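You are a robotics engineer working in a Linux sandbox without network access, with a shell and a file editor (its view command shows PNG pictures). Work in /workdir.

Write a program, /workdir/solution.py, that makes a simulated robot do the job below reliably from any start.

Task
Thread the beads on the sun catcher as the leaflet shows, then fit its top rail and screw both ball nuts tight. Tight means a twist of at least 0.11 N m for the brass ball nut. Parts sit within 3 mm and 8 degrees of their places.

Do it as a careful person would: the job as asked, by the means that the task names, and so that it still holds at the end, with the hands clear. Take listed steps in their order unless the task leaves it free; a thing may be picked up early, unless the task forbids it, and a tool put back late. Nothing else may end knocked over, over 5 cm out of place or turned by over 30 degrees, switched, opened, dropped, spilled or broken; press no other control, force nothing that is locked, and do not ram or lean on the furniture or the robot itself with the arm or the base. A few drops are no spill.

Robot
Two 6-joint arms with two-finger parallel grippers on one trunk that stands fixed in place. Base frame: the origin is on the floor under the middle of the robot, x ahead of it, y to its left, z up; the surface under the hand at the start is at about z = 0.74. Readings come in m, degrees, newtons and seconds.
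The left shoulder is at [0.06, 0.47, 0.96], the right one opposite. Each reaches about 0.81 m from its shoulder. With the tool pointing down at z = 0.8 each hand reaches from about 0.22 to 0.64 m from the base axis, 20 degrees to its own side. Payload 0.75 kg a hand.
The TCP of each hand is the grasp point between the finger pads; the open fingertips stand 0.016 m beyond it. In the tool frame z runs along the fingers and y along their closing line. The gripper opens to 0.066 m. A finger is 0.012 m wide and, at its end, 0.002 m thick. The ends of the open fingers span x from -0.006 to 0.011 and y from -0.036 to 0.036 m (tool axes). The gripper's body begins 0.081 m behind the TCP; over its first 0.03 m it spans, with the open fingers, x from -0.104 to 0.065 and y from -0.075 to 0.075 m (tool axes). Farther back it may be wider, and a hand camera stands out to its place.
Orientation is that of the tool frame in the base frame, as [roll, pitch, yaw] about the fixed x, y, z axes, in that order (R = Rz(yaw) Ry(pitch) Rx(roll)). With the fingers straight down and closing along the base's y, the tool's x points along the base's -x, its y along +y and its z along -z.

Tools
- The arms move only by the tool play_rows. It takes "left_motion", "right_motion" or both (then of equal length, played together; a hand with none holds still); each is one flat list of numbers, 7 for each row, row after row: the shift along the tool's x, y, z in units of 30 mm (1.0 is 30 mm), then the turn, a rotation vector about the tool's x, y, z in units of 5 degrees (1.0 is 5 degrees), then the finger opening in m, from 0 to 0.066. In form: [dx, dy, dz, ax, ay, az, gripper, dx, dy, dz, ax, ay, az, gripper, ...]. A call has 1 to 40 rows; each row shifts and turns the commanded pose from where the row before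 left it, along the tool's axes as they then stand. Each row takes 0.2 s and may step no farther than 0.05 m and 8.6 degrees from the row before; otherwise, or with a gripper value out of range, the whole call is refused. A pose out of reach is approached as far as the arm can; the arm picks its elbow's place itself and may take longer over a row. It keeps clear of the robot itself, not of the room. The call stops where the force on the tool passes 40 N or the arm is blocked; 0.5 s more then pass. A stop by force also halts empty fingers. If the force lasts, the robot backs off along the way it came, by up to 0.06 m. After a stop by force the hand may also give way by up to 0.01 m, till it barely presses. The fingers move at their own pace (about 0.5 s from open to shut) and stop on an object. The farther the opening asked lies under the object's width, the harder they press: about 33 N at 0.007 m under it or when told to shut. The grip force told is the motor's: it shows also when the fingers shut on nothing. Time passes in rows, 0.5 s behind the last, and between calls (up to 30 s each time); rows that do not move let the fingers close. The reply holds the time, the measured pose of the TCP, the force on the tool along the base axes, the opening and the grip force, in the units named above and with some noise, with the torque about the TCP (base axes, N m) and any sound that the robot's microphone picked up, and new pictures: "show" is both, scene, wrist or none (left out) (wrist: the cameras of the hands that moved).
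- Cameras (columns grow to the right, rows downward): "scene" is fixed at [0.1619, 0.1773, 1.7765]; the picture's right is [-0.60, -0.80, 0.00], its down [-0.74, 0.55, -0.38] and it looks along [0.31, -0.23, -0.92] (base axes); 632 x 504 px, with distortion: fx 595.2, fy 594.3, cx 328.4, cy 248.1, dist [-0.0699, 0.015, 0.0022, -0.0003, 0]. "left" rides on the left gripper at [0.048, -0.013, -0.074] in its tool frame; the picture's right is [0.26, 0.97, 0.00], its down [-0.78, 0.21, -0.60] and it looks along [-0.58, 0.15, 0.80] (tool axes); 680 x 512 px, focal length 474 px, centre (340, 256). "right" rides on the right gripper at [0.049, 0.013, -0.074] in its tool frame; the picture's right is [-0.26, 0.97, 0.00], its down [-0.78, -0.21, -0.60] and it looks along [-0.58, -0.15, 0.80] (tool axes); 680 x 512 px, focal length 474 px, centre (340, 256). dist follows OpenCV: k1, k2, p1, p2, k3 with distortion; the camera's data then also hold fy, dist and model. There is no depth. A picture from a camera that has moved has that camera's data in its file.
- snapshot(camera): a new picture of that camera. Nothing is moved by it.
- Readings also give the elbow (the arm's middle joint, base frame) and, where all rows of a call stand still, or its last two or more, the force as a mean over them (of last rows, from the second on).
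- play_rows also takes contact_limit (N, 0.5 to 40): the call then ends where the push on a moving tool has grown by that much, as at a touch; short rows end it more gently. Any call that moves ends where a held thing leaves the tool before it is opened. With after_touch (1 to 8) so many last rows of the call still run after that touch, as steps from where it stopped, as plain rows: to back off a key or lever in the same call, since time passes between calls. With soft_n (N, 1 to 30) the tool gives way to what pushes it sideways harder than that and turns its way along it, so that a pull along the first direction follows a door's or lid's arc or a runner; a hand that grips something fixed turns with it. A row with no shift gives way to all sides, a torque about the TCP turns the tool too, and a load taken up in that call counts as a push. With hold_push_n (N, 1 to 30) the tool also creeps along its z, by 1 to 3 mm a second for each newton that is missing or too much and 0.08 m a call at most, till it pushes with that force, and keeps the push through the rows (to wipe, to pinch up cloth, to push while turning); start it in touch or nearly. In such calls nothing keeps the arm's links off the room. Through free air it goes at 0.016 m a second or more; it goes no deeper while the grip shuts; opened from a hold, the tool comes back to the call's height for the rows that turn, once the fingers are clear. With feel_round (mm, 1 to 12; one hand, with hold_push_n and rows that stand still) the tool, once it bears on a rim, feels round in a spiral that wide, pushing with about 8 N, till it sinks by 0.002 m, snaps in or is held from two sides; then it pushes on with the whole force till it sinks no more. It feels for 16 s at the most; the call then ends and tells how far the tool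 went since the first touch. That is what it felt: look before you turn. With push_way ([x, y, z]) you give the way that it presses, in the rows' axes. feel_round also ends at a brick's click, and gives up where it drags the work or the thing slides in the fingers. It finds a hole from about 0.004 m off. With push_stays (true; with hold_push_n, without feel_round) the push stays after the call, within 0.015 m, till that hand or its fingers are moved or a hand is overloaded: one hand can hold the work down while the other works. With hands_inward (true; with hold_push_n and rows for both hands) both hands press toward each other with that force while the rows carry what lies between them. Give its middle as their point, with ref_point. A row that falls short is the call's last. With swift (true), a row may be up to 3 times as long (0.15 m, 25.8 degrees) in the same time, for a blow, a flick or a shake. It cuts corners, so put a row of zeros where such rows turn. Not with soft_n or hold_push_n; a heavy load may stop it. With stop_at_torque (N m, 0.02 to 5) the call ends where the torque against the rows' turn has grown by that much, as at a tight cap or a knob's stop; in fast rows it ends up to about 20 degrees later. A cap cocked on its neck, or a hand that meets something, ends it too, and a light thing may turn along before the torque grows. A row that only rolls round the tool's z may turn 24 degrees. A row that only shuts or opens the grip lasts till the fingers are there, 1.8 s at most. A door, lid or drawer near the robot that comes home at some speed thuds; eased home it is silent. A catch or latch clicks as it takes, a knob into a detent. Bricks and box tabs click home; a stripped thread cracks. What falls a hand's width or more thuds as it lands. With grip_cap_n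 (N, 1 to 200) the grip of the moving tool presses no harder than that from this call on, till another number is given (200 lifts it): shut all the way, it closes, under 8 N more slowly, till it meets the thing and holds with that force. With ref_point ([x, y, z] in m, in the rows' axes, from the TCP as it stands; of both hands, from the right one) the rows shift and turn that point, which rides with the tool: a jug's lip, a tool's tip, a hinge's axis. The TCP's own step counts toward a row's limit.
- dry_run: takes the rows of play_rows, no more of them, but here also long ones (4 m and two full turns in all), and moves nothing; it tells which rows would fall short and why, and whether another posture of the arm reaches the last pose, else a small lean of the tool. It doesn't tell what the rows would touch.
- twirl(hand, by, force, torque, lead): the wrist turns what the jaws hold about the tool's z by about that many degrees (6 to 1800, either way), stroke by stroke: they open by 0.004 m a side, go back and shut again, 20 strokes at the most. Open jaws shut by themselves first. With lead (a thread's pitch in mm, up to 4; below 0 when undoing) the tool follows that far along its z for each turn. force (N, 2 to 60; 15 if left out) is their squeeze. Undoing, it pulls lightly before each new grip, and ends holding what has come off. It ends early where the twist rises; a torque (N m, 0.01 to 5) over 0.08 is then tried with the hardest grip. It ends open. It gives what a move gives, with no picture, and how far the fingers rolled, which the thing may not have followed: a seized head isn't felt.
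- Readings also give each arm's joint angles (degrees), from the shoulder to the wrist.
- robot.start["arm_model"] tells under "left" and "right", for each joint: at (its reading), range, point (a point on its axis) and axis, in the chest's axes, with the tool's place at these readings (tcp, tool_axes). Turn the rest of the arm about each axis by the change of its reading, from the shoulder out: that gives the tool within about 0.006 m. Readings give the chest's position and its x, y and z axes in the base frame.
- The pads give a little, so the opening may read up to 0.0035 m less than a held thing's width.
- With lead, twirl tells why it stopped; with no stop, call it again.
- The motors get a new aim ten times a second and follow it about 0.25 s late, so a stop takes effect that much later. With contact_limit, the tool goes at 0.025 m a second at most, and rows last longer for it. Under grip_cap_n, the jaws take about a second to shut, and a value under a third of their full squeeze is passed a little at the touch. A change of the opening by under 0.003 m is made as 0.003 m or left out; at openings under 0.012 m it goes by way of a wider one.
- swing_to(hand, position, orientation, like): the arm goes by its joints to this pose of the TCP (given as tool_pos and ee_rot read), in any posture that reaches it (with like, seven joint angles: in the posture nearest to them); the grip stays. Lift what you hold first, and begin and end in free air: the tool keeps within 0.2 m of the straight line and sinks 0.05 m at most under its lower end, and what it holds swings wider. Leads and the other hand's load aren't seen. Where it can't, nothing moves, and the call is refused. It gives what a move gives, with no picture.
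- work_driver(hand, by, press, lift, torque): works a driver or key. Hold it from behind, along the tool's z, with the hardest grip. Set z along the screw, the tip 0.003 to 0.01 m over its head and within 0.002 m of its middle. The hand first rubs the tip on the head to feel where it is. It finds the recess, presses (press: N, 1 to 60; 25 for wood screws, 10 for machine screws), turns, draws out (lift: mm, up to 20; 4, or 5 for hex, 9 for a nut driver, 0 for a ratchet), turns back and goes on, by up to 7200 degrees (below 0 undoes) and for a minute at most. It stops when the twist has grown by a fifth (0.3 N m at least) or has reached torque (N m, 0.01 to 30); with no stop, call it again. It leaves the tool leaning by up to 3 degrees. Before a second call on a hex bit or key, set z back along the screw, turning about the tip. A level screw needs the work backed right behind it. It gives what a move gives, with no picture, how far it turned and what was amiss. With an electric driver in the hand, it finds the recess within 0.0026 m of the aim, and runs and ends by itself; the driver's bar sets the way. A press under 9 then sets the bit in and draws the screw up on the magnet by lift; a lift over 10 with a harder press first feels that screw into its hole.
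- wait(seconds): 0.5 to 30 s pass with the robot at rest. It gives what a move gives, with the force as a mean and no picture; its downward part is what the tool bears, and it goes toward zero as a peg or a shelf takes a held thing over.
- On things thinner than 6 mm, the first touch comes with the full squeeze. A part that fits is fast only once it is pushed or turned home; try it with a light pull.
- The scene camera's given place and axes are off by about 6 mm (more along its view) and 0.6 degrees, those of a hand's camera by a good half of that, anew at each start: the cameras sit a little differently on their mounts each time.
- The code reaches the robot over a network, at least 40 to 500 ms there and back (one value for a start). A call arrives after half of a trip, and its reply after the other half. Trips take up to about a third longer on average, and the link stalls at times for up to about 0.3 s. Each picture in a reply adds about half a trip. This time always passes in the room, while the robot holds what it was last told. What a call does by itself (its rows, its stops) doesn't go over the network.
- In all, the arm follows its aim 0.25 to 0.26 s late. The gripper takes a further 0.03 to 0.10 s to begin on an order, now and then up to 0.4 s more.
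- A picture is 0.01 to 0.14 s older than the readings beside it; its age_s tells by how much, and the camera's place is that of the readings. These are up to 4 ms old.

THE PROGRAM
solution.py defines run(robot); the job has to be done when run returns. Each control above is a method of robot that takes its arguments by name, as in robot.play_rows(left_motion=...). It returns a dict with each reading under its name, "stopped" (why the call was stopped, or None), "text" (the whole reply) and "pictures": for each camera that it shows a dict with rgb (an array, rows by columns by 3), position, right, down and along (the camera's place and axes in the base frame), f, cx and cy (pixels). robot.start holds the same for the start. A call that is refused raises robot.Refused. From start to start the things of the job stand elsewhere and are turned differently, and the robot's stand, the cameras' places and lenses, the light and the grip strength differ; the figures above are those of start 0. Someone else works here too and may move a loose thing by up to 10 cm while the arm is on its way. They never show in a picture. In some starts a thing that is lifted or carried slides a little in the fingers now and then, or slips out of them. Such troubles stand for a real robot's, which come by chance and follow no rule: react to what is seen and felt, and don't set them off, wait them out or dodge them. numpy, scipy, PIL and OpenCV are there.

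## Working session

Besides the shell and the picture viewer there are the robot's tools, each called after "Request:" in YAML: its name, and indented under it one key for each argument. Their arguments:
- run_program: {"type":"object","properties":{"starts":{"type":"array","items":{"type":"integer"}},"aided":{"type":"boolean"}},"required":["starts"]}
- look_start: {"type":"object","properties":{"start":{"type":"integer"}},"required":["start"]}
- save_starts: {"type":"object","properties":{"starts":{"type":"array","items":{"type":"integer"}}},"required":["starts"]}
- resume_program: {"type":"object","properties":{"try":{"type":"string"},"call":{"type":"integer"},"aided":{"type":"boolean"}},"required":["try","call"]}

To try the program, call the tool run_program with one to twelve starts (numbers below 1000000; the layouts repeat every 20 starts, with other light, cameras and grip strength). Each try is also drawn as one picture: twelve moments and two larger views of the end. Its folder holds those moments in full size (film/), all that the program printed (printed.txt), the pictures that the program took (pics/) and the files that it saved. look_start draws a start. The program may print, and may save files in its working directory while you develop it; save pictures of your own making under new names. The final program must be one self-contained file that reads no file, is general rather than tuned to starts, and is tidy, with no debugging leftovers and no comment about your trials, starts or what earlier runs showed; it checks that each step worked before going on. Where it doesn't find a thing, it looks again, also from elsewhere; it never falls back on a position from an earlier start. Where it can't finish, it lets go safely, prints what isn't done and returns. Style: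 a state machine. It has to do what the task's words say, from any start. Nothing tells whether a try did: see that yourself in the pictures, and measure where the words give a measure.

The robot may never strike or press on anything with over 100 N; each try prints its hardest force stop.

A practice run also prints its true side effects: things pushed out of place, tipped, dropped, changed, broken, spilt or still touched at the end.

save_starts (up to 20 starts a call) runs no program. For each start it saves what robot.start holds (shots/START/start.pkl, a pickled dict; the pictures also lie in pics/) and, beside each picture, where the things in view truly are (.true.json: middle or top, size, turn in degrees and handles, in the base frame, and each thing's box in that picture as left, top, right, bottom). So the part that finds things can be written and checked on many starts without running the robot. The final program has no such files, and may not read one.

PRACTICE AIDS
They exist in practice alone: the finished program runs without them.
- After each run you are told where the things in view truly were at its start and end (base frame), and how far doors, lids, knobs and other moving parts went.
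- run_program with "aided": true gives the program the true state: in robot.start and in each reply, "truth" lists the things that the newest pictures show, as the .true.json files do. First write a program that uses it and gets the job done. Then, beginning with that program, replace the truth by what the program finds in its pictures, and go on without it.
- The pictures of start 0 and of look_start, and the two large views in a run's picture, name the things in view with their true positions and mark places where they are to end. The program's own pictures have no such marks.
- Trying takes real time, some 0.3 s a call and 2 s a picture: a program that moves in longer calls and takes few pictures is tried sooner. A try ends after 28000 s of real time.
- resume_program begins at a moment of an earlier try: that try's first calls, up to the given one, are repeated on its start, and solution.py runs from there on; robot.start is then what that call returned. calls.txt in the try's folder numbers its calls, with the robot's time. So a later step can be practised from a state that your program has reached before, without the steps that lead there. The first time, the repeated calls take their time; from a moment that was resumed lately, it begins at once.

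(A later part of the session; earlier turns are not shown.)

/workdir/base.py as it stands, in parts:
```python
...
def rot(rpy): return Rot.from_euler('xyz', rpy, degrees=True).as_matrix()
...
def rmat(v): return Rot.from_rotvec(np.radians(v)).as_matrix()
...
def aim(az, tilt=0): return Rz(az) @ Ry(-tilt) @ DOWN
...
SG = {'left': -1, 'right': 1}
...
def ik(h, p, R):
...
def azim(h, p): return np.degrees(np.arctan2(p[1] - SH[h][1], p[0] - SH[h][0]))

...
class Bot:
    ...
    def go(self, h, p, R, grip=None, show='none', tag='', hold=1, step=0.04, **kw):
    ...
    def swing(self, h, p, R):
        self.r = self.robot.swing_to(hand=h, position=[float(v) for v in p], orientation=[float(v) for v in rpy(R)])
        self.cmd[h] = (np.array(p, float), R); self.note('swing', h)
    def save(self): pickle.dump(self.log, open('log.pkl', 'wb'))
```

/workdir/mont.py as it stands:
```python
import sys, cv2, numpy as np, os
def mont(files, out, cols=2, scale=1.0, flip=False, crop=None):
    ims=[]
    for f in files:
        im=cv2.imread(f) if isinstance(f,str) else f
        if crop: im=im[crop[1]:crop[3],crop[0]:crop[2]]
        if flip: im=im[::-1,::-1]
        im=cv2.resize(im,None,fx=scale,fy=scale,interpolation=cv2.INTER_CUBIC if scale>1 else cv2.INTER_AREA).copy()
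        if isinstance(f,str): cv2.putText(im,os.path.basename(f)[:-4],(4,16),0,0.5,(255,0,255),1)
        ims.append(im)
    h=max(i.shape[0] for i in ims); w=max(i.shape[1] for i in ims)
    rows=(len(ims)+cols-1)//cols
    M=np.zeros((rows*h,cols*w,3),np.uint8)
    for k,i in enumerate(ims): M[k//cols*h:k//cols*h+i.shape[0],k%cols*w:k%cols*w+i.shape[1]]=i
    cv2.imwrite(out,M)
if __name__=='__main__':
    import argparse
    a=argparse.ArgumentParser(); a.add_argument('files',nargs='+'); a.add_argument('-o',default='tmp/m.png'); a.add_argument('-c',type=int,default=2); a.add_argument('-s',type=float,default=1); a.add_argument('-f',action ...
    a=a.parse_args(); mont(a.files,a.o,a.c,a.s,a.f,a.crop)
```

View /workdir/tmp/m.png

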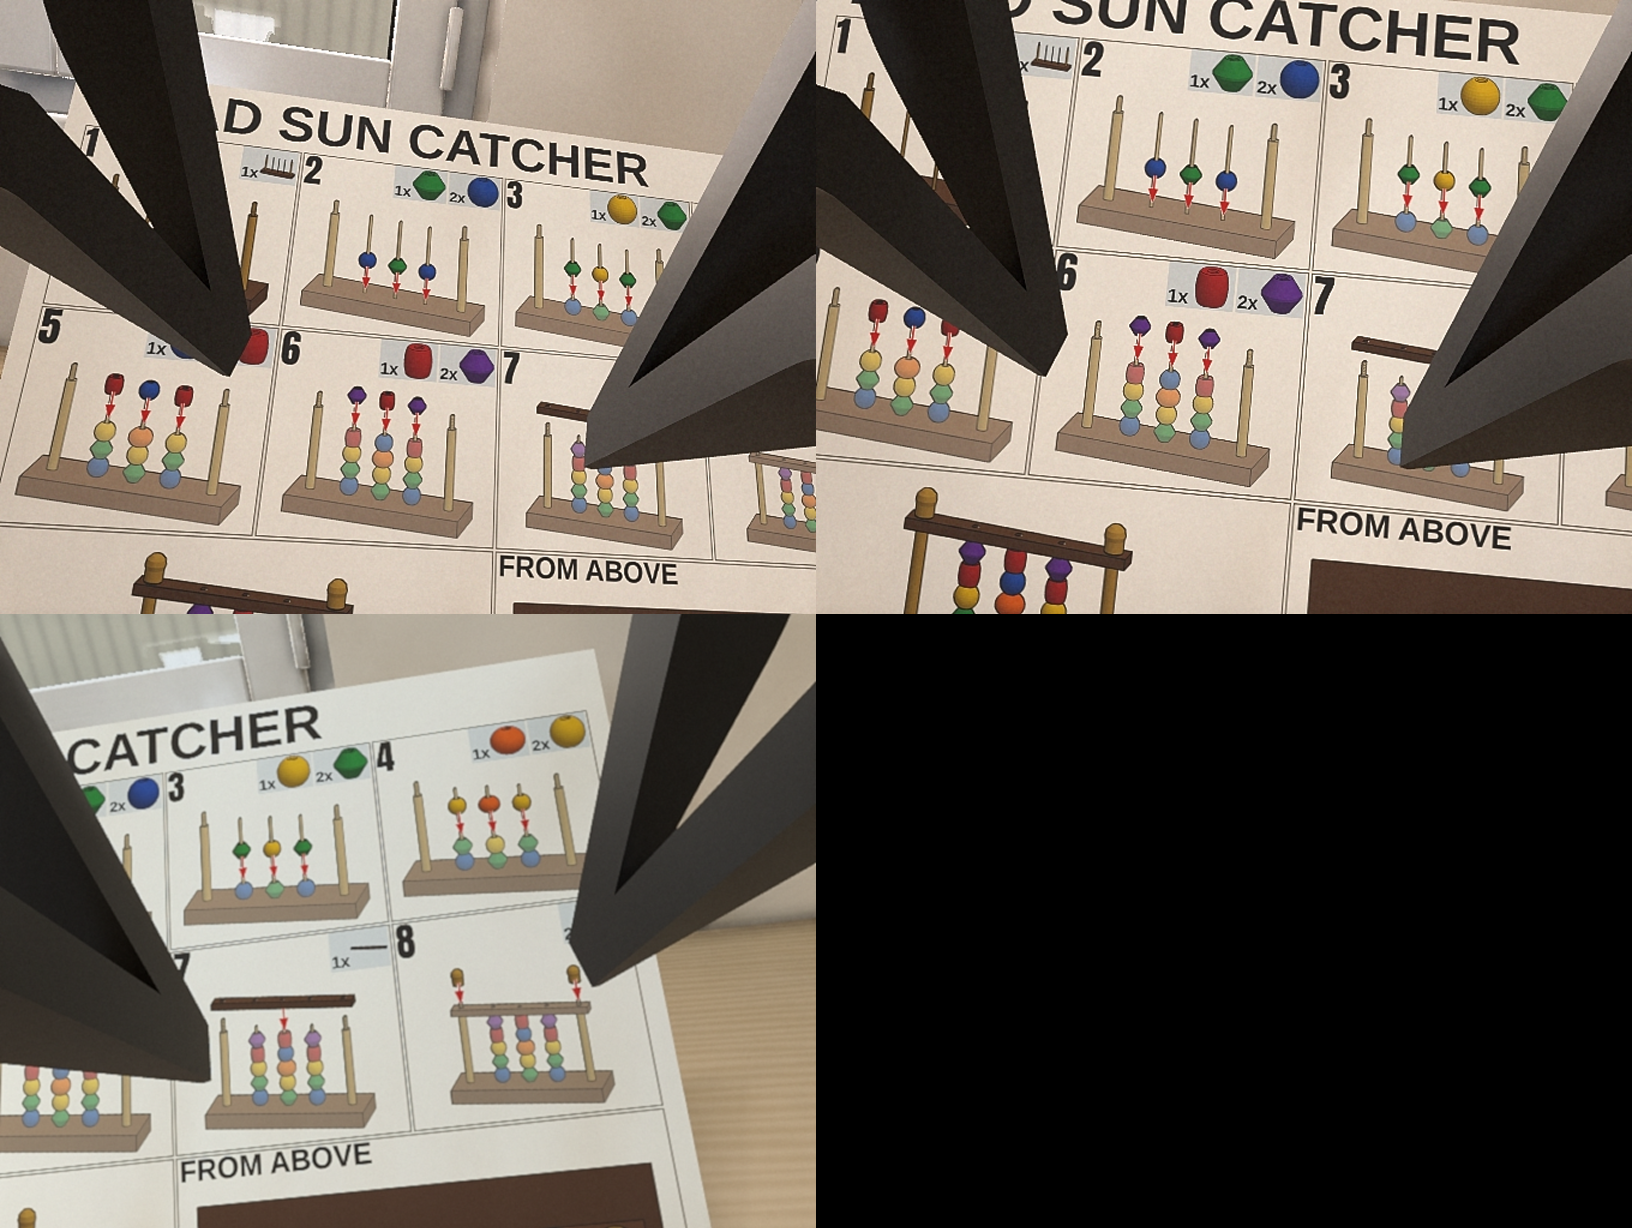

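View /workdir/tmp/m2.png

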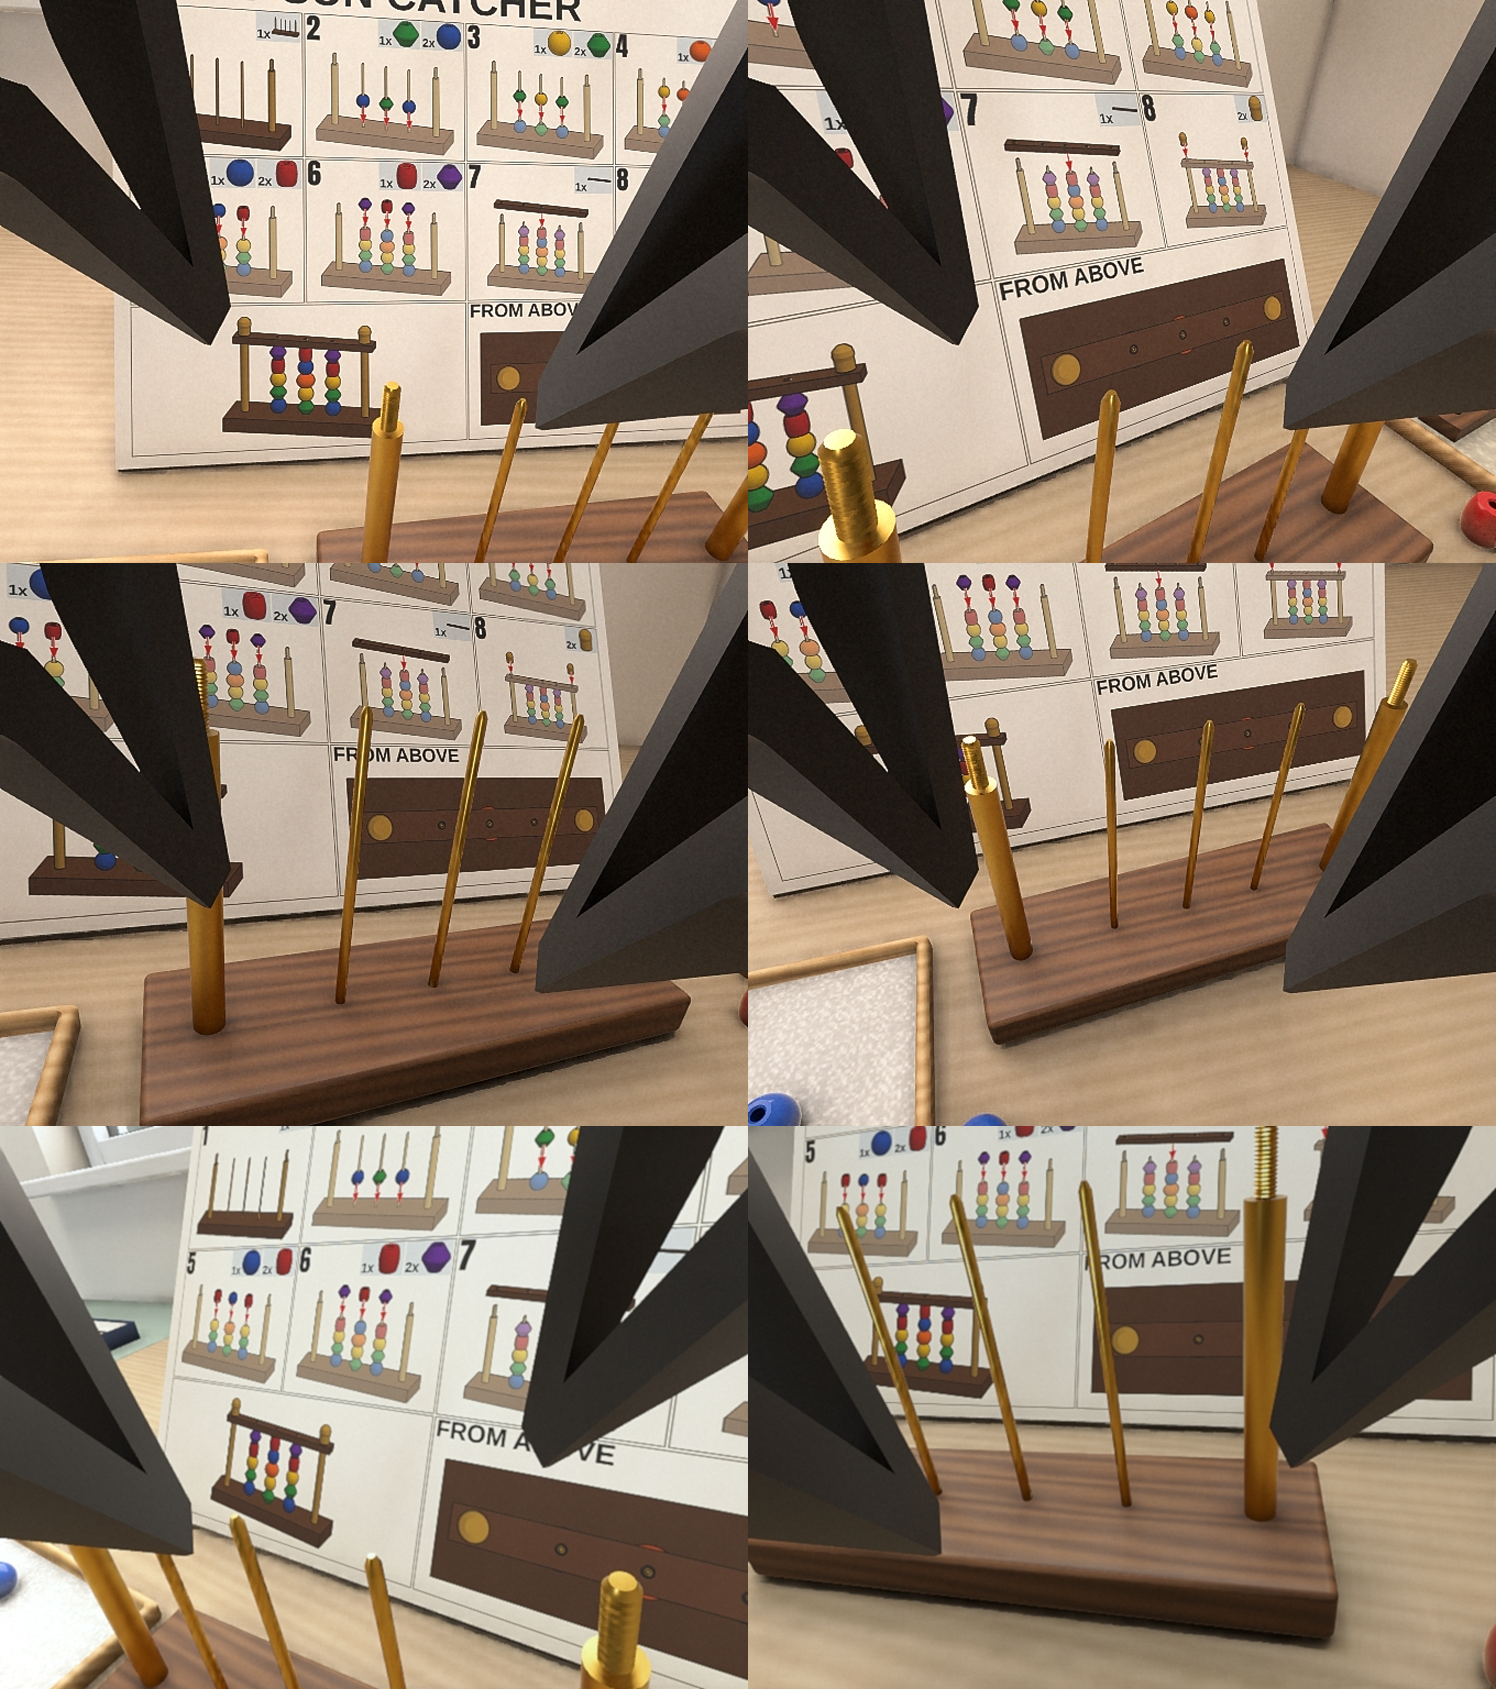

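```bash
cd /workdir
python3 -c "
from base import *
import json
import collections
S=collections.defaultdict(list)
for i in range(20):
    s=pickle.load(open(f'shots/{i}/start.pkl','rb'))
    for c in ['scene','left','right']:
        im=s['pictures'][c]['rgb']
        for t in json.load(open(f'shots/{i}/pics/000_{c}.true.json'))['things']:
            if 'box' in t and ('bead' in t['name'] or 'nut' in t['name']):
                l,tp,r,b=t['box']; w=r-l;h=b-tp
                if w<12 or h<12 or abs(w-h)>0.25*w: continue
                p=im[tp+h//5:b-h//5+1,l+w//5:r-w//5+1].reshape(-1,3).astype(float)
                hsv=cv2.cvtColor(p[None].astype(np.float32)/255,cv2.COLOR_RGB2HSV)[0]
                hsv[:,0]=(hsv[:,0]+30)%360-30
                S[t['name']].append(np.median(hsv,0))
for k,v in S.items():
    v=np.array(v); print(k,len(v)); print(np.round(np.percentile(v,[0,2,10,50,90,98,100],axis=0).T,2))
print([ (i,[s['pictures'][c]['rgb'].reshape(-1,3)[s['pictures'][c]['rgb'].reshape(-1,3).max(1)>100].mean(0).round().tolist() for c in ['left','right']]) for i in range(20) for s in [pickle.load(open(f'shots/{i}/start.pkl','rb'))]])
"
python3 mont.py $(for i in 1 2 4 5 7 10 14 15 16 17 18 19; do echo shots/$i/pics/000_right.png; done) -c 3 -s 0.8 -f
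```

```text
big blue round bead 93
[[221.92 222.25 222.7  224.55 226.95 227.43 228.  ]
 [  0.37   0.38   0.42   0.51   0.62   0.65   0.66]
 [  0.43   0.47   0.52   0.6    0.68   0.74   0.77]]
big yellow round bead 81
[[41.17 41.38 42.37 44.19 47.36 49.88 59.19]
 [ 0.59  0.61  0.65  0.73  0.81  0.84  0.86]
 [ 0.37  0.66  0.76  0.85  0.96  0.99  1.  ]]
big orange round bead 26
[[20.35 20.45 21.44 22.89 24.9  27.71 29.52]
 [ 0.69  0.69  0.71  0.75  0.79  0.81  0.81]
 [ 0.71  0.72  0.73  0.88  0.99  0.99  1.  ]]
big green bicone bead 73
[[100.02 108.22 113.84 121.67 126.86 131.25 132.41]
 [  0.36   0.41   0.45   0.52   0.57   0.58   0.58]
 [  0.4    0.41   0.46   0.51   0.56   0.61   0.65]]
big red barrel bead 40
[[1.15e+00 1.27e+00 1.84e+00 2.81e+00 6.82e+00 4.96e+01 2.00e+02]
 [5.00e-02 3.70e-01 5.60e-01 6.80e-01 7.40e-01 7.50e-01 7.60e-01]
 [5.00e-01 5.20e-01 5.80e-01 7.00e-01 9.00e-01 9.40e-01 9.90e-01]]
big purple bicone bead 50
[[267.6  271.54 274.52 280.28 284.35 286.07 290.62]
 [  0.36   0.39   0.44   0.5    0.56   0.58   0.59]
 [  0.34   0.36   0.44   0.52   0.6    0.65   0.7 ]]
[(0, [[221.0, 193.0, 158.0], [182.0, 154.0, 123.0]]), (1, [[212.0, 183.0, 152.0], [191.0, 166.0, 134.0]]), (2, [[203.0, 186.0, 162.0], [189.0, 172.0, 145.0]]), (3, [[201.0, 173.0, 142.0], [181.0, 156.0, 123.0]]), (4, [[207.0, 198.0, 175.0], [214.0, 194.0, 155.0]]), (5, [[212.0, 183.0, 152.0], [183.0, 157.0, 127.0]]), (6, [[214.0, 192.0, 163.0], [189.0, 166.0, 134.0]]), (7, [[206.0, 185.0, 160.0], [210.0, 184.0, 150.0]]), (8, [[185.0, 167.0, 142.0], [231.0, 209.0, 174.0]]), (9, [[212.0, 188.0, 151.0], [201.0, 173.0, 133.0]]), (10, [[190.0, 173.0, 147.0], [195.0, 168.0, 135.0]]), (11, [[231.0, 200.0, 163.0], [209.0, 184.0, 152.0]]), (12, [[217.0, 199.0, 170.0], [223.0, 196.0, 160.0]]), (13, [[192.0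, 168.0, 142.0], [172.0, 156.0, 130.0]]), (14, [[201.0, 171.0, 140.0], [217.0, 192.0, 154.0]]), (15, [[204.0, 179.0, 151.0], [204.0, 177.0, 143.0]]), (16, [[217.0, 184.0, 152.0], [175.0, 157.0, 130.0]]), (17, [[194.0, 176.0, 152.0], [200.0, 172.0, 136.0]]), (18, [[175.0, 153.0, 126.0], [199.0, 172.0, 138.0]]), (19, [[165.0, 155.0, 134.0], [180.0, 158.0, 128.0]])]
```

View /workdir/tmp/m.png

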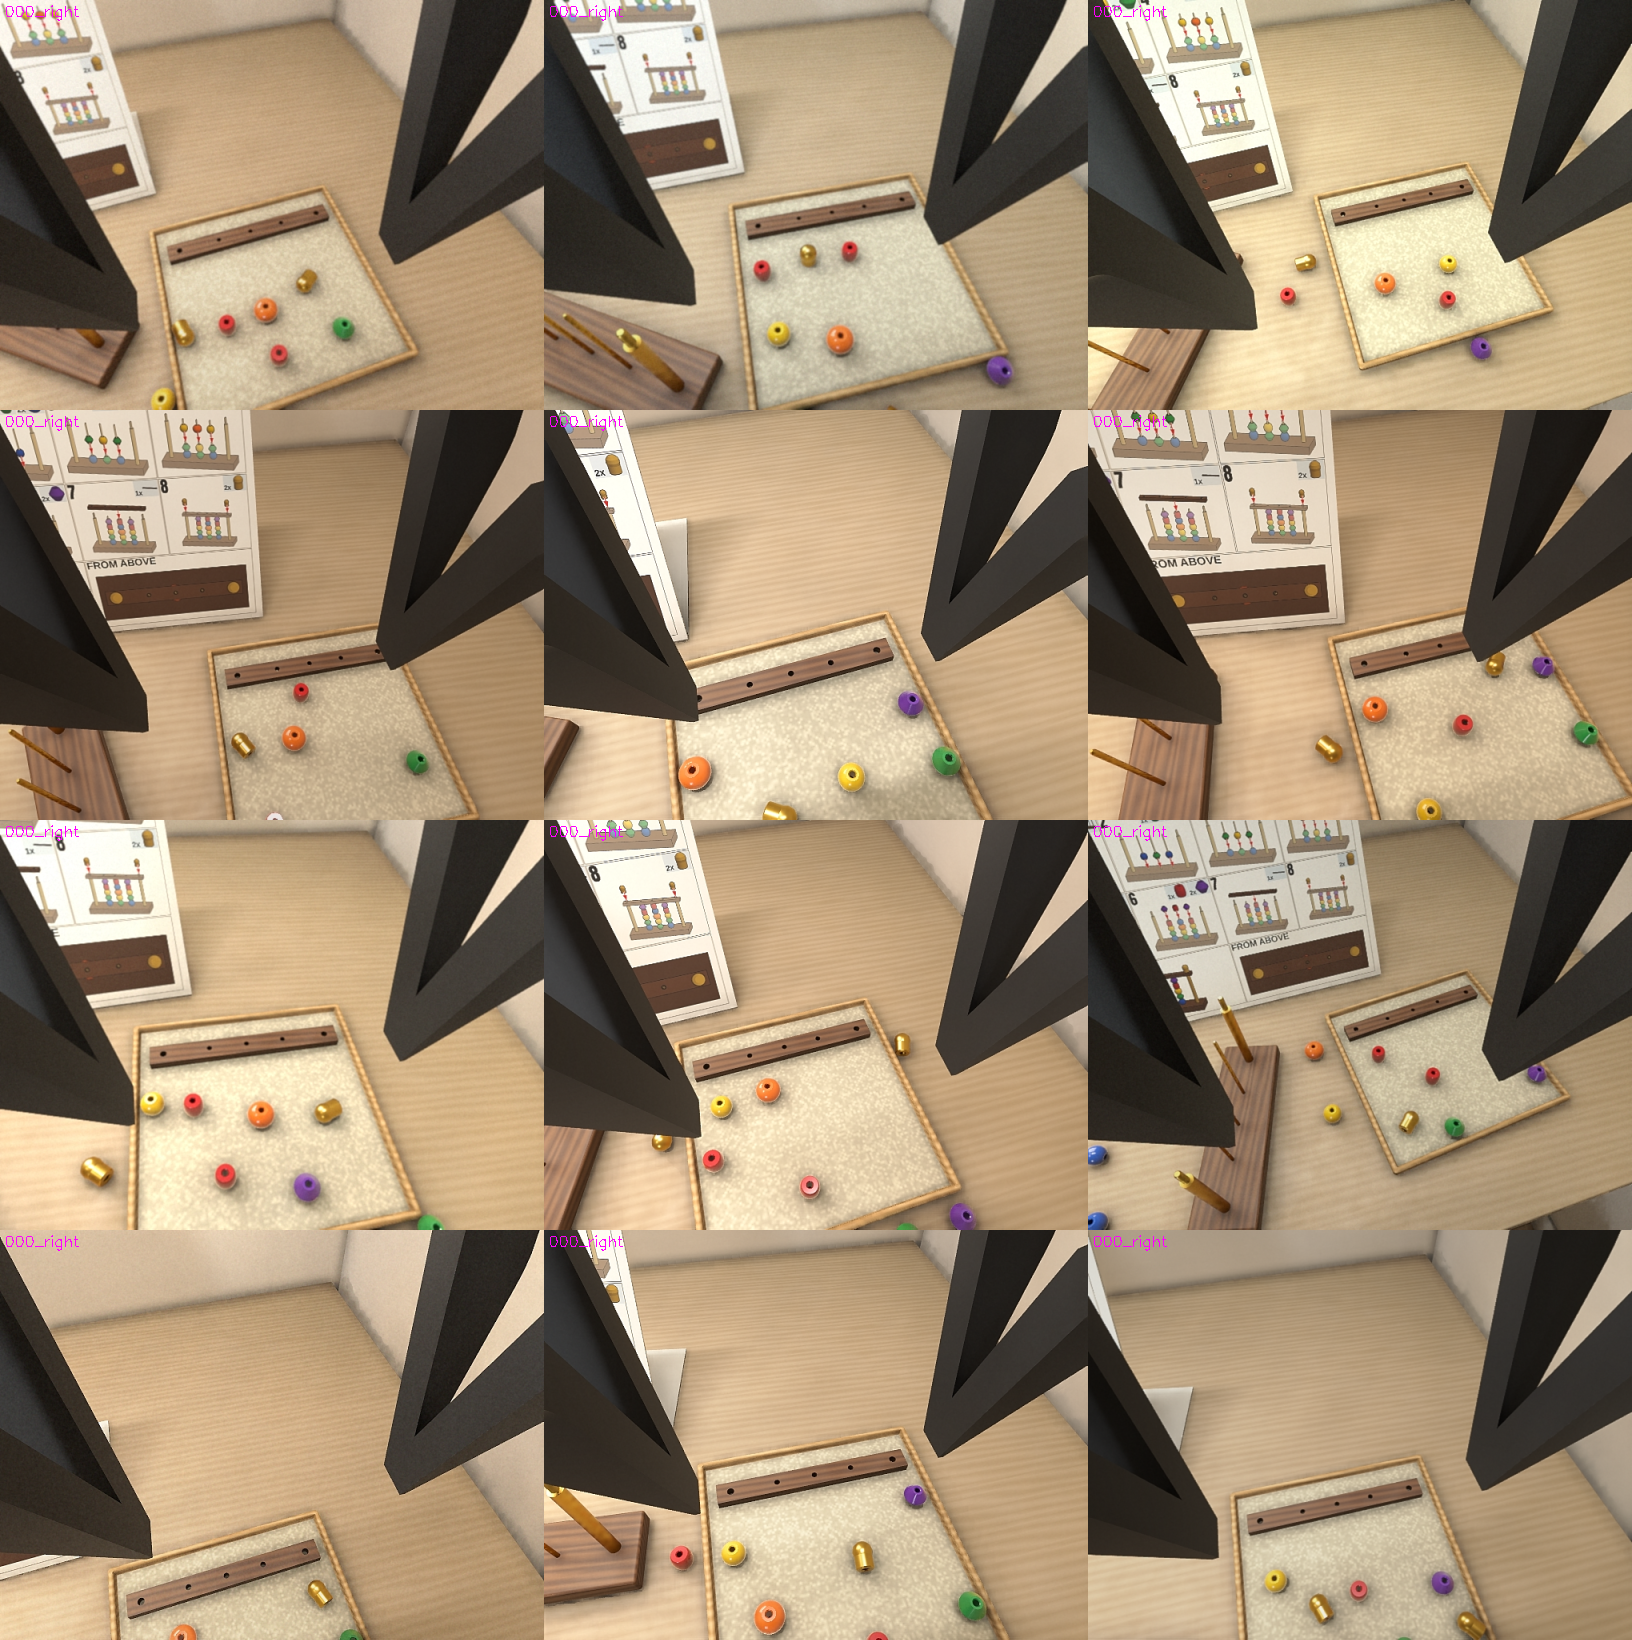

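```bash
cd /workdir; cat > cal0.py <<'EOF'
from base import *
from scipy.optimize import least_squares
HUE={'blue':(205,250,.3),'green':(85,160,.27),'purple':(255,310,.27),'red':(-15,11,.45),'orange':(13,31,.58),'yellow':(37,58,.55)}
def blobs(im):
    hsv=cv2.cvtColor(cv2.GaussianBlur(im,(0,0),0.8).astype(np.float32)/255,cv2.COLOR_RGB2HSV)
    h=(hsv[...,0]+30)%360-30; out=[]
    for k,(a,b,s) in HUE.items():
        m=((h>a)&(h<b)&(hsv[...,1]>s)&(hsv[...,2]>.15)).astype(np.uint8)
        m=cv2.morphologyEx(m,cv2.MORPH_CLOSE,np.ones((3,3),np.uint8))
        for c in cv2.findContours(m,cv2.RETR_EXTERNAL,cv2.CHAIN_APPROX_NONE)[0]:
            if cv2.contourArea(c)<150: continue
            hull=cv2.convexHull(c); M=cv2.moments(hull); x,y,w,hh=cv2.boundingRect(c)
            if x<2 or y<2 or x+w>678 or y+hh>510: continue
            (cx,cy),r=cv2.minEnclosingCircle(hull)
            if M['m00']<0.72*np.pi*r*r: continue
            out.append((k,np.array([M['m10'],M['m01']])/M['m00'],np.sqrt(M['m00']/np.pi)))
    return out
def camR(c):
    u,_,v=np.linalg.svd(np.array([c['right'],c['down'],c['along']]).T); return u@v
def proj(X,p,R,f=473.9):
    Y=(np.asarray(X)-p)@R; return Y[...,:2]/Y[...,2:]*f+[339.5,255.5]
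def matches(r,h):
    c=r['pictures'][h]; B=blobs(c['rgb']); X=[];U=[]
    for t in r['truth']:
        if 'bead' not in t['name']: continue
        u=proj(t['centre'],c['position'],camR(c)); col=t['name'].split()[1]
        d=np.linalg.norm(t['centre']-c['position']); rr=473.9*0.011/d
        cand=[(np.linalg.norm(b[1]-u),i) for i,b in enumerate(B) if b[0]==col and .8<b[2]/rr<1.5]
        if cand and min(cand)[0]<60: X.append(t['centre']);U.append(B[min(cand)[1]][1])
    return np.array(X),np.array(U)
if __name__=='__main__':
  L=pickle.load(open(sys.argv[1],'rb'))
  for r in L:
    if r['tag']!='cal': continue
    h=r['hand']; c=r['pictures'][h]; X,U=matches(r,h)
    if len(X)<4: print(h,len(X)); continue
    R0=camR(c); tp=np.array(r[h+'_tool_pos']); Rt=rot(r[h+'_ee_rot'])
    def res(x):
        dR=Rt@rmat(x[:3])@Rt.T
        return (proj(X,tp+Rt@x[3:]/1000+dR@(c['position']-tp),dR@R0)-U).ravel()
    s=least_squares(res,np.zeros(6),loss='soft_l1')
    print(h,len(X),'rms',np.round(np.sqrt(np.mean(s.fun**2)),2),'tool rot',np.round(s.x[:3],1),'tcp',np.round(s.x[3:],1),'base rot',np.round(Rt@s.x[:3],1),'tcp',np.round(Rt@s.x[3:],1),np.array(r[h+'_joint angles'])[[0,1,3,4,5,6]].round())
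EOF
python3 cal0.py runs/003_start13/log.pkl
```

```text
left 4 rms 1.35 tool rot [-0.9 -1.1  0.2] tcp [ 1.4  6.3 -2. ] base rot [ 0.9 -1.1 -0.2] tcp [-1.3  6.3  2.1] [ 46.   1. 119.   0.  61.  45.]
left 5 rms 0.53 tool rot [-3.4  0.9 -1.1] tcp [-0.7 -0.5 -7.5] base rot [ 3.6  0.9 -0.1] tcp [ 3.4 -0.5  6.8] [33. 17. 95. 11. 87. 31.]
left 5 rms 0.53 tool rot [-1.8  2.2 -0.1] tcp [ 0.7  0.4 -4.4] base rot [2.8 0.6 0. ] tcp [-0.2  0.7  4.4] [ 32.   3. 124.   0.  55.  -7.]
left 8 rms 0.7 tool rot [1.1 3.6 0.5] tcp [ 2.   6.  -8.9] base rot [ 3.4  1.7 -0.3] tcp [6.1 1.4 9. ] [ 30.  12. 108.  -8.  68. -46.]
left 6 rms 1.07 tool rot [-0.2  1.2  0.8] tcp [ 6.3 -1.8 -2.3] base rot [ 1.1  0.6 -0.7] tcp [-6.3  2.9  0.2] [ 27. -16. 152.  11.  25. -23.]
left 3
left 5 rms 0.51 tool rot [ 0.2 -2.1  0.2] tcp [-0.5 -1.3 -5.1] base rot [ 2.  -0.6 -0.2] tcp [1.4 0.2 5.1] [ 45.  26.  89.   0.  66. 125.]
left 6 rms 0.57 tool rot [ 0.7 -2.5  0.3] tcp [ 1.6 -3.3 -0.6] base rot [ 2.4  1.1 -0.2] tcp [3.5 0.9 0.7] [ 36.  25.  90.   3.  58. 164.]
left 5 rms 1.1 tool rot [0.1 3.1 0.8] tcp [ -6.4   8.4 -12.2] base rot [-2.3  2.1 -0.7] tcp [ 2.5 12.9  9.3] [31. 20. 99. 20. 70. 62.]
left 2
left 0
left 4 rms 4.02 tool rot [-2.2 -1.3  0.5] tcp [ 2.6  1.8 -1. ] base rot [ 2.2 -1.3 -0.5] tcp [-2.6  1.8  1.1] [ 40.  13. 119.  -0.  50.  40.]
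right 4 rms 0.25 tool rot [-1.6  4.8 -0.3] tcp [-2.8 -3.1 -2.2] base rot [1.6 4.8 0.2] tcp [ 2.8 -3.1  2.2] [ 40.  -4. 125.   0.  60.  40.]
right 4 rms 0.53 tool rot [-1.6  6.  -0.8] tcp [-6.8  5.2 -8.1] base rot [1.8 6.  0.1] tcp [9.3 5.3 5.1] [ 28.  13. 100.   9.  86.  26.]
right 4 rms 0.27 tool rot [-4.2  1.7 -0.2] tcp [-1.3 -3.8 -0.8] base rot [2.1 4.  0.1] tcp [ 3.4 -2.1  0.7] [ 26.  -1. 128.  -0.  55. -14.]
right 5 rms 0.88 tool rot [-0.9  1.2  0.7] tcp [-1.7 10.2 -6.1] base rot [-1.   0.9 -0.8] tcp [-9.5  4.5  5.8] [ 25.   9. 112.  -9.  66. -51.]
right 3
right 5 rms 1.48 tool rot [ 3.   1.8 -0.7] tcp [-2.  -9.9  8. ] base rot [-1.2  3.4 -0.4] tcp [ -2.8 -10.7  -6.6] [ 64.  16. 112. -22.  60. 117.]
right 4 rms 0.04 tool rot [ 3.1  2.6 -0.6] tcp [-4.  -2.5  1.6] base rot [2.  3.5 0.5] tcp [-1.7 -4.4 -1.5] [ 42.  21.  96.   0.  64. 121.]
right 4 rms 0.61 tool rot [ 2.3 -1.1 -0.7] tcp [ 0.3 -1.9  3.6] base rot [0.5 2.4 1. ] tcp [-1.   1.9 -3.5] [ 31.  21.  96.   4.  56. 159.]
right 4 rms 0.14 tool rot [-0.1  4.6 -0.6] tcp [-1.1  2.3 -4.3] base rot [3.2 3.3 0.4] tcp [3.4 0.2 3.6] [ 26.  17. 104.  20.  70.  57.]
right 2
right 3
right 3
```

```bash
cd /workdir; python3 -c "
from base import *
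from mont import mont
import json
ims=[]
def crop(im,x,y,w=100,s=4): 
    im=im[::-1,::-1]; x=int(np.clip(x-w//2,0,680-w)); y=int(np.clip(y-w//2,0,512-w))
    return cv2.resize(im[y:y+w,x:x+w,::-1],(400,400),interpolation=cv2.INTER_NEAREST)
P='runs/002_start0/pics/'
rd=lambda f: cv2.imread(f)[...,::-1]
ims.append(crop(rd(P+'009_left.png'),347,380)); ims.append(crop(rd(P+'009_left.png'),431,250))
ims.append(crop(rd(P+'043_right.png'),290,195)); ims.append(crop(rd(P+'043_right.png'),363,302,110))
L=pickle.load(open('runs/003_start13/log.pkl','rb'))
F=[r['pictures'][r['hand']]['rgb'] for r in L if r['tag']=='frame']
ims.append(crop(F[1],330,390)); ims.append(crop(F[1],95,440,140)); ims.append(crop(F[5],565,455,120)); ims.append(crop(F[6],468,50))
for r in L:
    if r['tag']=='cal':
        for t in r['truth']:
            if 'box' in t and 'bicone' in t['name'] and len(ims)<12:
                l,tp,rr,b=t['box']
                if rr-l>52 and abs((rr-l)-(b-tp))<12 and l>5 and rr<670 and tp>5: ims.append(crop(r['pictures'][r['hand']]['rgb'],680-(l+rr)/2,512-(tp+b)/2))
mont(ims,'tmp/m.png',4,1)
"

```

```text
(no output)
```

View /workdir/tmp/m.png

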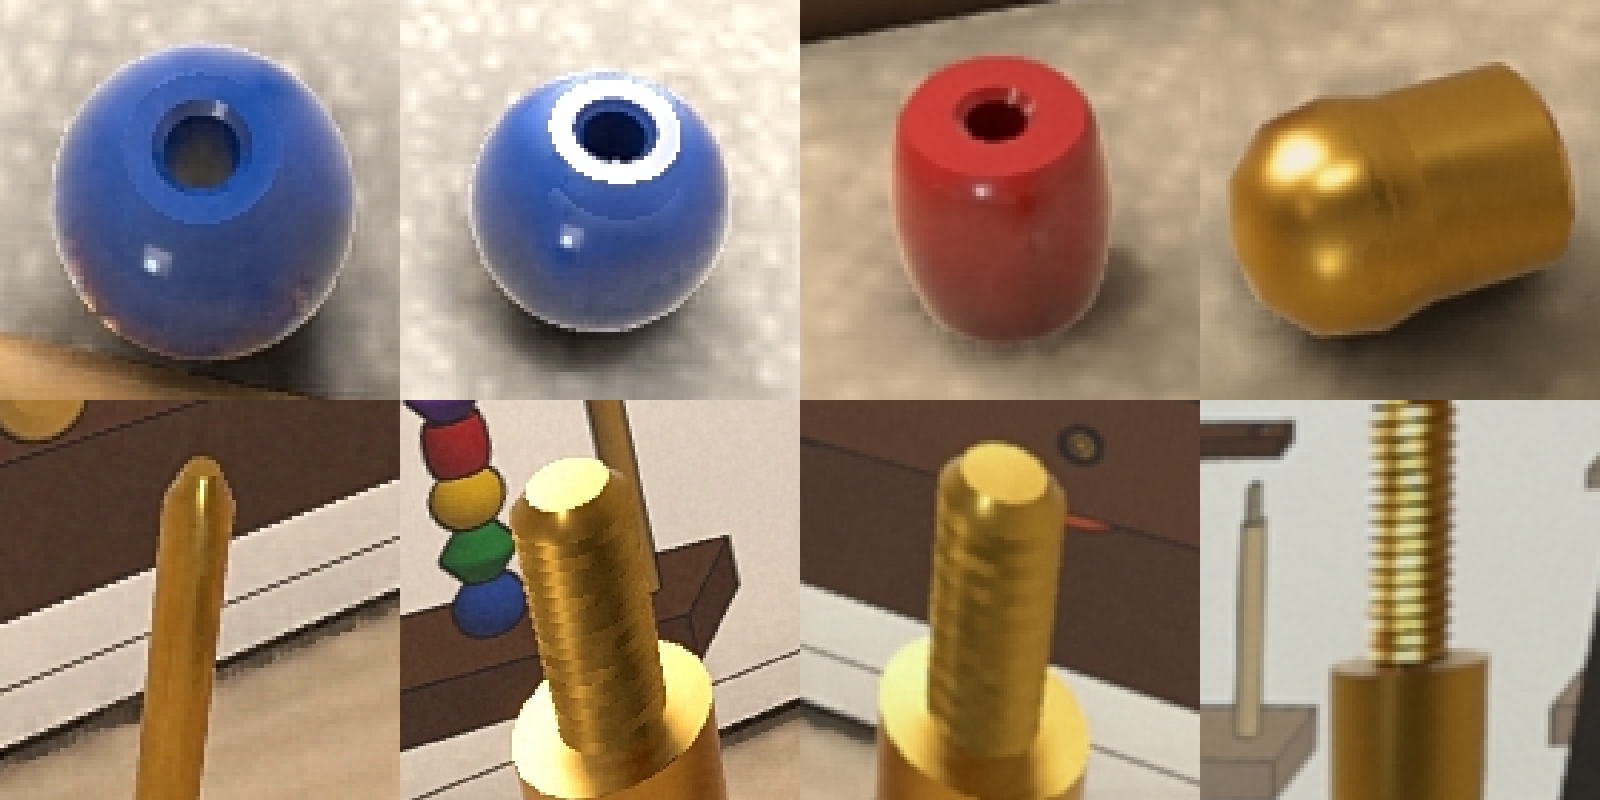

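```bash
cd /workdir; cat base.py > solution.py; cat >> solution.py <<'EOF'

def run(robot):
    b = Bot(robot)
    rng = np.random.default_rng(0)
    T = robot.start['truth']
    fr = [t for t in T if 'frame' in t['name']][0]
    c = np.array([fr['centre'][0], fr['centre'][1], 0.80])
    b.swing('left', [0.33, 0.3, 1.02], aim(0))
    b.swing('right', [0.33, -0.35, 1.02], aim(0))
    for h in ('left', 'right'):
        az0 = azim(h, c)
        for g in (0.0, 0.01, 0.022, 0.04, 0.066):
            b.go(h, *b.cmd[h], grip=g, show='wrist', tag='fingers', hold=4)
        n = 0
        while n < 22:
            az = az0 + rng.uniform(-70, 70); tilt = rng.uniform(-20, 35); d = rng.uniform(0.1, 0.26)
            R = rmat([rng.normal(0, 6), rng.normal(0, 6), 0]) @ aim(az, tilt)
            p = c - R @ np.array([-0.58, 0, 0.8]) * d + rng.normal(0, 0.01, 3) + [0, 0, 0.03]
            q = ik(h, p, R)
            if q is None or q[2] < 25 or p[2] < 0.93 or p[0] > c[0] + 0.0 or not 20 < q[4] < 115: continue
            mid = b.cmd[h]
            b.go(h, p, R, show='wrist', tag='frame', hold=2); n += 1
        b.go(h, [0.33, -0.33 * SG[h], 1.02], aim(0))
    b.save()
EOF
```

```text
(no output)
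```

Request:
run_program:
  starts: [13,8,19]
  aided: true

```text
start 13: the program ran to its end; ended at 119 s after 58 calls; force stops 0; side effects: none; picture: runs/004_start13/film.png
truly, at the start (base frame, m): sun catcher frame middle [0.475, 0.005, 0.812], turned -87.0 degrees; big blue round bead middle [0.392, 0.12, 0.75], turned 17.0 degrees; big green bicone bead middle [0.349, 0.26, 0.755], turned -87.0 degrees; big yellow round bead middle [0.438, -0.323, 0.755], turned 106.0 degrees; big red barrel bead middle [0.36, -0.163, 0.75], turned -23.0 degrees; big purple bicone bead middle [0.328, 0.128, 0.75], turned 166.0 degrees; big green bicone bead middle [0.416, -0.404, 0.755], turned -121.0 degrees; big yellow round bead middle [0.357, 0.378, 0.75], turned 158.0 degrees; big orange round bead middle [0.396, -0.226, 0.755], turned 32.0 degrees; big blue round bead middle [0.421, 0.201, 0.755], turned -178.0 degrees; big red barrel bead middle [0.445, -0.153, 0.75], turned 149.0 degrees; big blue round bead middle [0.467, 0.248, 0.755], turned -90.0 degrees; big green bicone bead middle [0.52, 0.38, 0.75], turned -93.0 degrees; big yellow round bead middle [0.377, 0.188, 0.755], turned 98.0 degrees; big red barrel bead middle [0.349, 0.324, 0.755], turned 157.0 degrees; big purple bicone bead middle [0.317, -0.282, 0.755], turned -14.0 degrees
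truly, at the end (base frame, m): sun catcher frame middle [0.475, 0.005, 0.812], turned -87.0 degrees; big blue round bead middle [0.392, 0.12, 0.75], turned 17.0 degrees; big green bicone bead middle [0.349, 0.26, 0.755], turned -87.0 degrees; big yellow round bead middle [0.438, -0.323, 0.755], turned 106.0 degrees; big red barrel bead middle [0.36, -0.163, 0.75], turned -23.0 degrees; big purple bicone bead middle [0.328, 0.128, 0.75], turned 166.0 degrees; big green bicone bead middle [0.416, -0.404, 0.755], turned -121.0 degrees; big yellow round bead middle [0.357, 0.378, 0.75], turned 158.0 degrees; big orange round bead middle [0.396, -0.226, 0.755], turned 32.0 degrees; big blue round bead middle [0.421, 0.201, 0.755], turned -178.0 degrees; big red barrel bead middle [0.445, -0.153, 0.75], turned 149.0 degrees; big blue round bead middle [0.467, 0.248, 0.755], turned -90.0 degrees; big yellow round bead middle [0.377, 0.188, 0.755], turned 98.0 degrees; big red barrel bead middle [0.349, 0.324, 0.755], turned 157.0 degrees; big purple bicone bead middle [0.317, -0.282, 0.755], turned -14.0 degrees; top rail middle [0.493, -0.3, 0.75], turned -90.0 degrees

start 8: the program ran to its end; ended at 136 s after 58 calls; force stops 0; side effects: none; picture: runs/004_start8/film.png
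truly, at the start (base frame, m): sun catcher frame middle [0.376, -0.048, 0.812], turned 11.0 degrees; big blue round bead middle [0.437, 0.121, 0.75], turned -87.0 degrees; big green bicone bead middle [0.391, 0.124, 0.75], turned -180.0 degrees; big yellow round bead middle [0.373, -0.216, 0.755], turned 172.0 degrees; big red barrel bead middle [0.329, -0.212, 0.755], turned 39.0 degrees; big purple bicone bead middle [0.323, 0.125, 0.75], turned -17.0 degrees; big green bicone bead middle [0.426, -0.338, 0.755], turned -116.0 degrees; big yellow round bead middle [0.517, 0.381, 0.75], turned -65.0 degrees; big orange round bead middle [0.449, -0.234, 0.755], turned -172.0 degrees; big blue round bead middle [0.408, 0.254, 0.755], turned -153.0 degrees; big red barrel bead middle [0.344, -0.154, 0.75], turned -47.0 degrees; big blue round bead middle [0.467, 0.248, 0.755], turned -90.0 degrees; big green bicone bead middle [0.316, 0.272, 0.75], turned -89.0 degrees; big yellow round bead middle [0.458, 0.205, 0.755], turned -166.0 degrees; big red barrel bead middle [0.316, 0.38, 0.75], turned 119.0 degrees; big purple bicone bead middle [0.452, -0.392, 0.755], turned -107.0 degrees
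truly, at the end (base frame, m): sun catcher frame middle [0.376, -0.048, 0.812], turned 11.0 degrees; big blue round bead middle [0.437, 0.121, 0.75], turned -87.0 degrees; big green bicone bead middle [0.391, 0.124, 0.75], turned -180.0 degrees; big yellow round bead middle [0.373, -0.216, 0.755], turned 172.0 degrees; big red barrel bead middle [0.329, -0.212, 0.755], turned 39.0 degrees; big purple bicone bead middle [0.323, 0.125, 0.75], turned -17.0 degrees; big green bicone bead middle [0.426, -0.338, 0.755], turned -116.0 degrees; big yellow round bead middle [0.517, 0.381, 0.75], turned -65.0 degrees; big orange round bead middle [0.449, -0.234, 0.755], turned -172.0 degrees; big blue round bead middle [0.408, 0.254, 0.755], turned -153.0 degrees; big red barrel bead middle [0.344, -0.154, 0.75], turned -47.0 degrees; big blue round bead middle [0.467, 0.248, 0.755], turned -90.0 degrees; big green bicone bead middle [0.316, 0.272, 0.75], turned -89.0 degrees; big yellow round bead middle [0.458, 0.205, 0.755], turned -166.0 degrees; big red barrel bead middle [0.316, 0.38, 0.75], turned 119.0 degrees; big purple bicone bead middle [0.452, -0.392, 0.755], turned -107.0 degrees

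start 19: the program ran to its end; ended at 145 s after 58 calls; force stops 0; side effects: none; picture: runs/004_start19/film.png
truly, at the start (base frame, m): sun catcher frame middle [0.38, -0.134, 0.812], turned -103.0 degrees; big blue round bead middle [0.475, 0.011, 0.75], turned -55.0 degrees; big green bicone bead middle [0.369, 0.076, 0.755], turned -90.0 degrees; big yellow round bead middle [0.427, -0.33, 0.755], turned -24.0 degrees; big red barrel bead middle [0.341, -0.39, 0.755], turned -92.0 degrees; big purple bicone bead middle [0.322, 0.104, 0.751], turned -5.0 degrees; big green bicone bead middle [0.331, -0.436, 0.755], turned -179.0 degrees; big yellow round bead middle [0.323, 0.279, 0.75], turned 85.0 degrees; big orange round bead middle [0.33, -0.341, 0.755], turned 122.0 degrees; big blue round bead middle [0.404, 0.165, 0.755], turned 121.0 degrees; big red barrel bead middle [0.394, -0.409, 0.755], turned 101.0 degrees; big blue round bead middle [0.467, 0.148, 0.755], turned -90.0 degrees; big green bicone bead middle [0.314, 0.179, 0.75], turned -137.0 degrees; big yellow round bead middle [0.448, 0.062, 0.755], turned -61.0 degrees; big red barrel bead middle [0.457, 0.203, 0.755], turned -123.0 degrees; big purple bicone bead middle [0.378, -0.494, 0.755], turned -79.0 degrees
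truly, at the end (base frame, m): sun catcher frame middle [0.38, -0.134, 0.812], turned -103.0 degrees; big blue round bead middle [0.475, 0.011, 0.75], turned -55.0 degrees; big green bicone bead middle [0.369, 0.076, 0.755], turned -90.0 degrees; big yellow round bead middle [0.427, -0.33, 0.755], turned -24.0 degrees; big red barrel bead middle [0.341, -0.39, 0.755], turned -92.0 degrees; big purple bicone bead middle [0.322, 0.104, 0.751], turned -5.0 degrees; big green bicone bead middle [0.331, -0.436, 0.755], turned -179.0 degrees; big yellow round bead middle [0.323, 0.279, 0.75], turned 85.0 degrees; big orange round bead middle [0.33, -0.341, 0.755], turned 122.0 degrees; big blue round bead middle [0.404, 0.165, 0.755], turned 121.0 degrees; big red barrel bead middle [0.394, -0.409, 0.755], turned 101.0 degrees; big blue round bead middle [0.467, 0.148, 0.755], turned -90.0 degrees; big green bicone bead middle [0.314, 0.179, 0.75], turned -137.0 degrees; big yellow round bead middle [0.448, 0.062, 0.755], turned -61.0 degrees; big red barrel bead middle [0.457, 0.203, 0.755], turned -123.0 degrees; big purple bicone bead middle [0.378, -0.494, 0.755], turned -79.0 degrees
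```

```bash
cd /workdir; ls runs; cat runs/00[456]*/printed.txt | cut -c1-200
```

```text
002_start0
003_start13
004_start13
004_start19
004_start8
```

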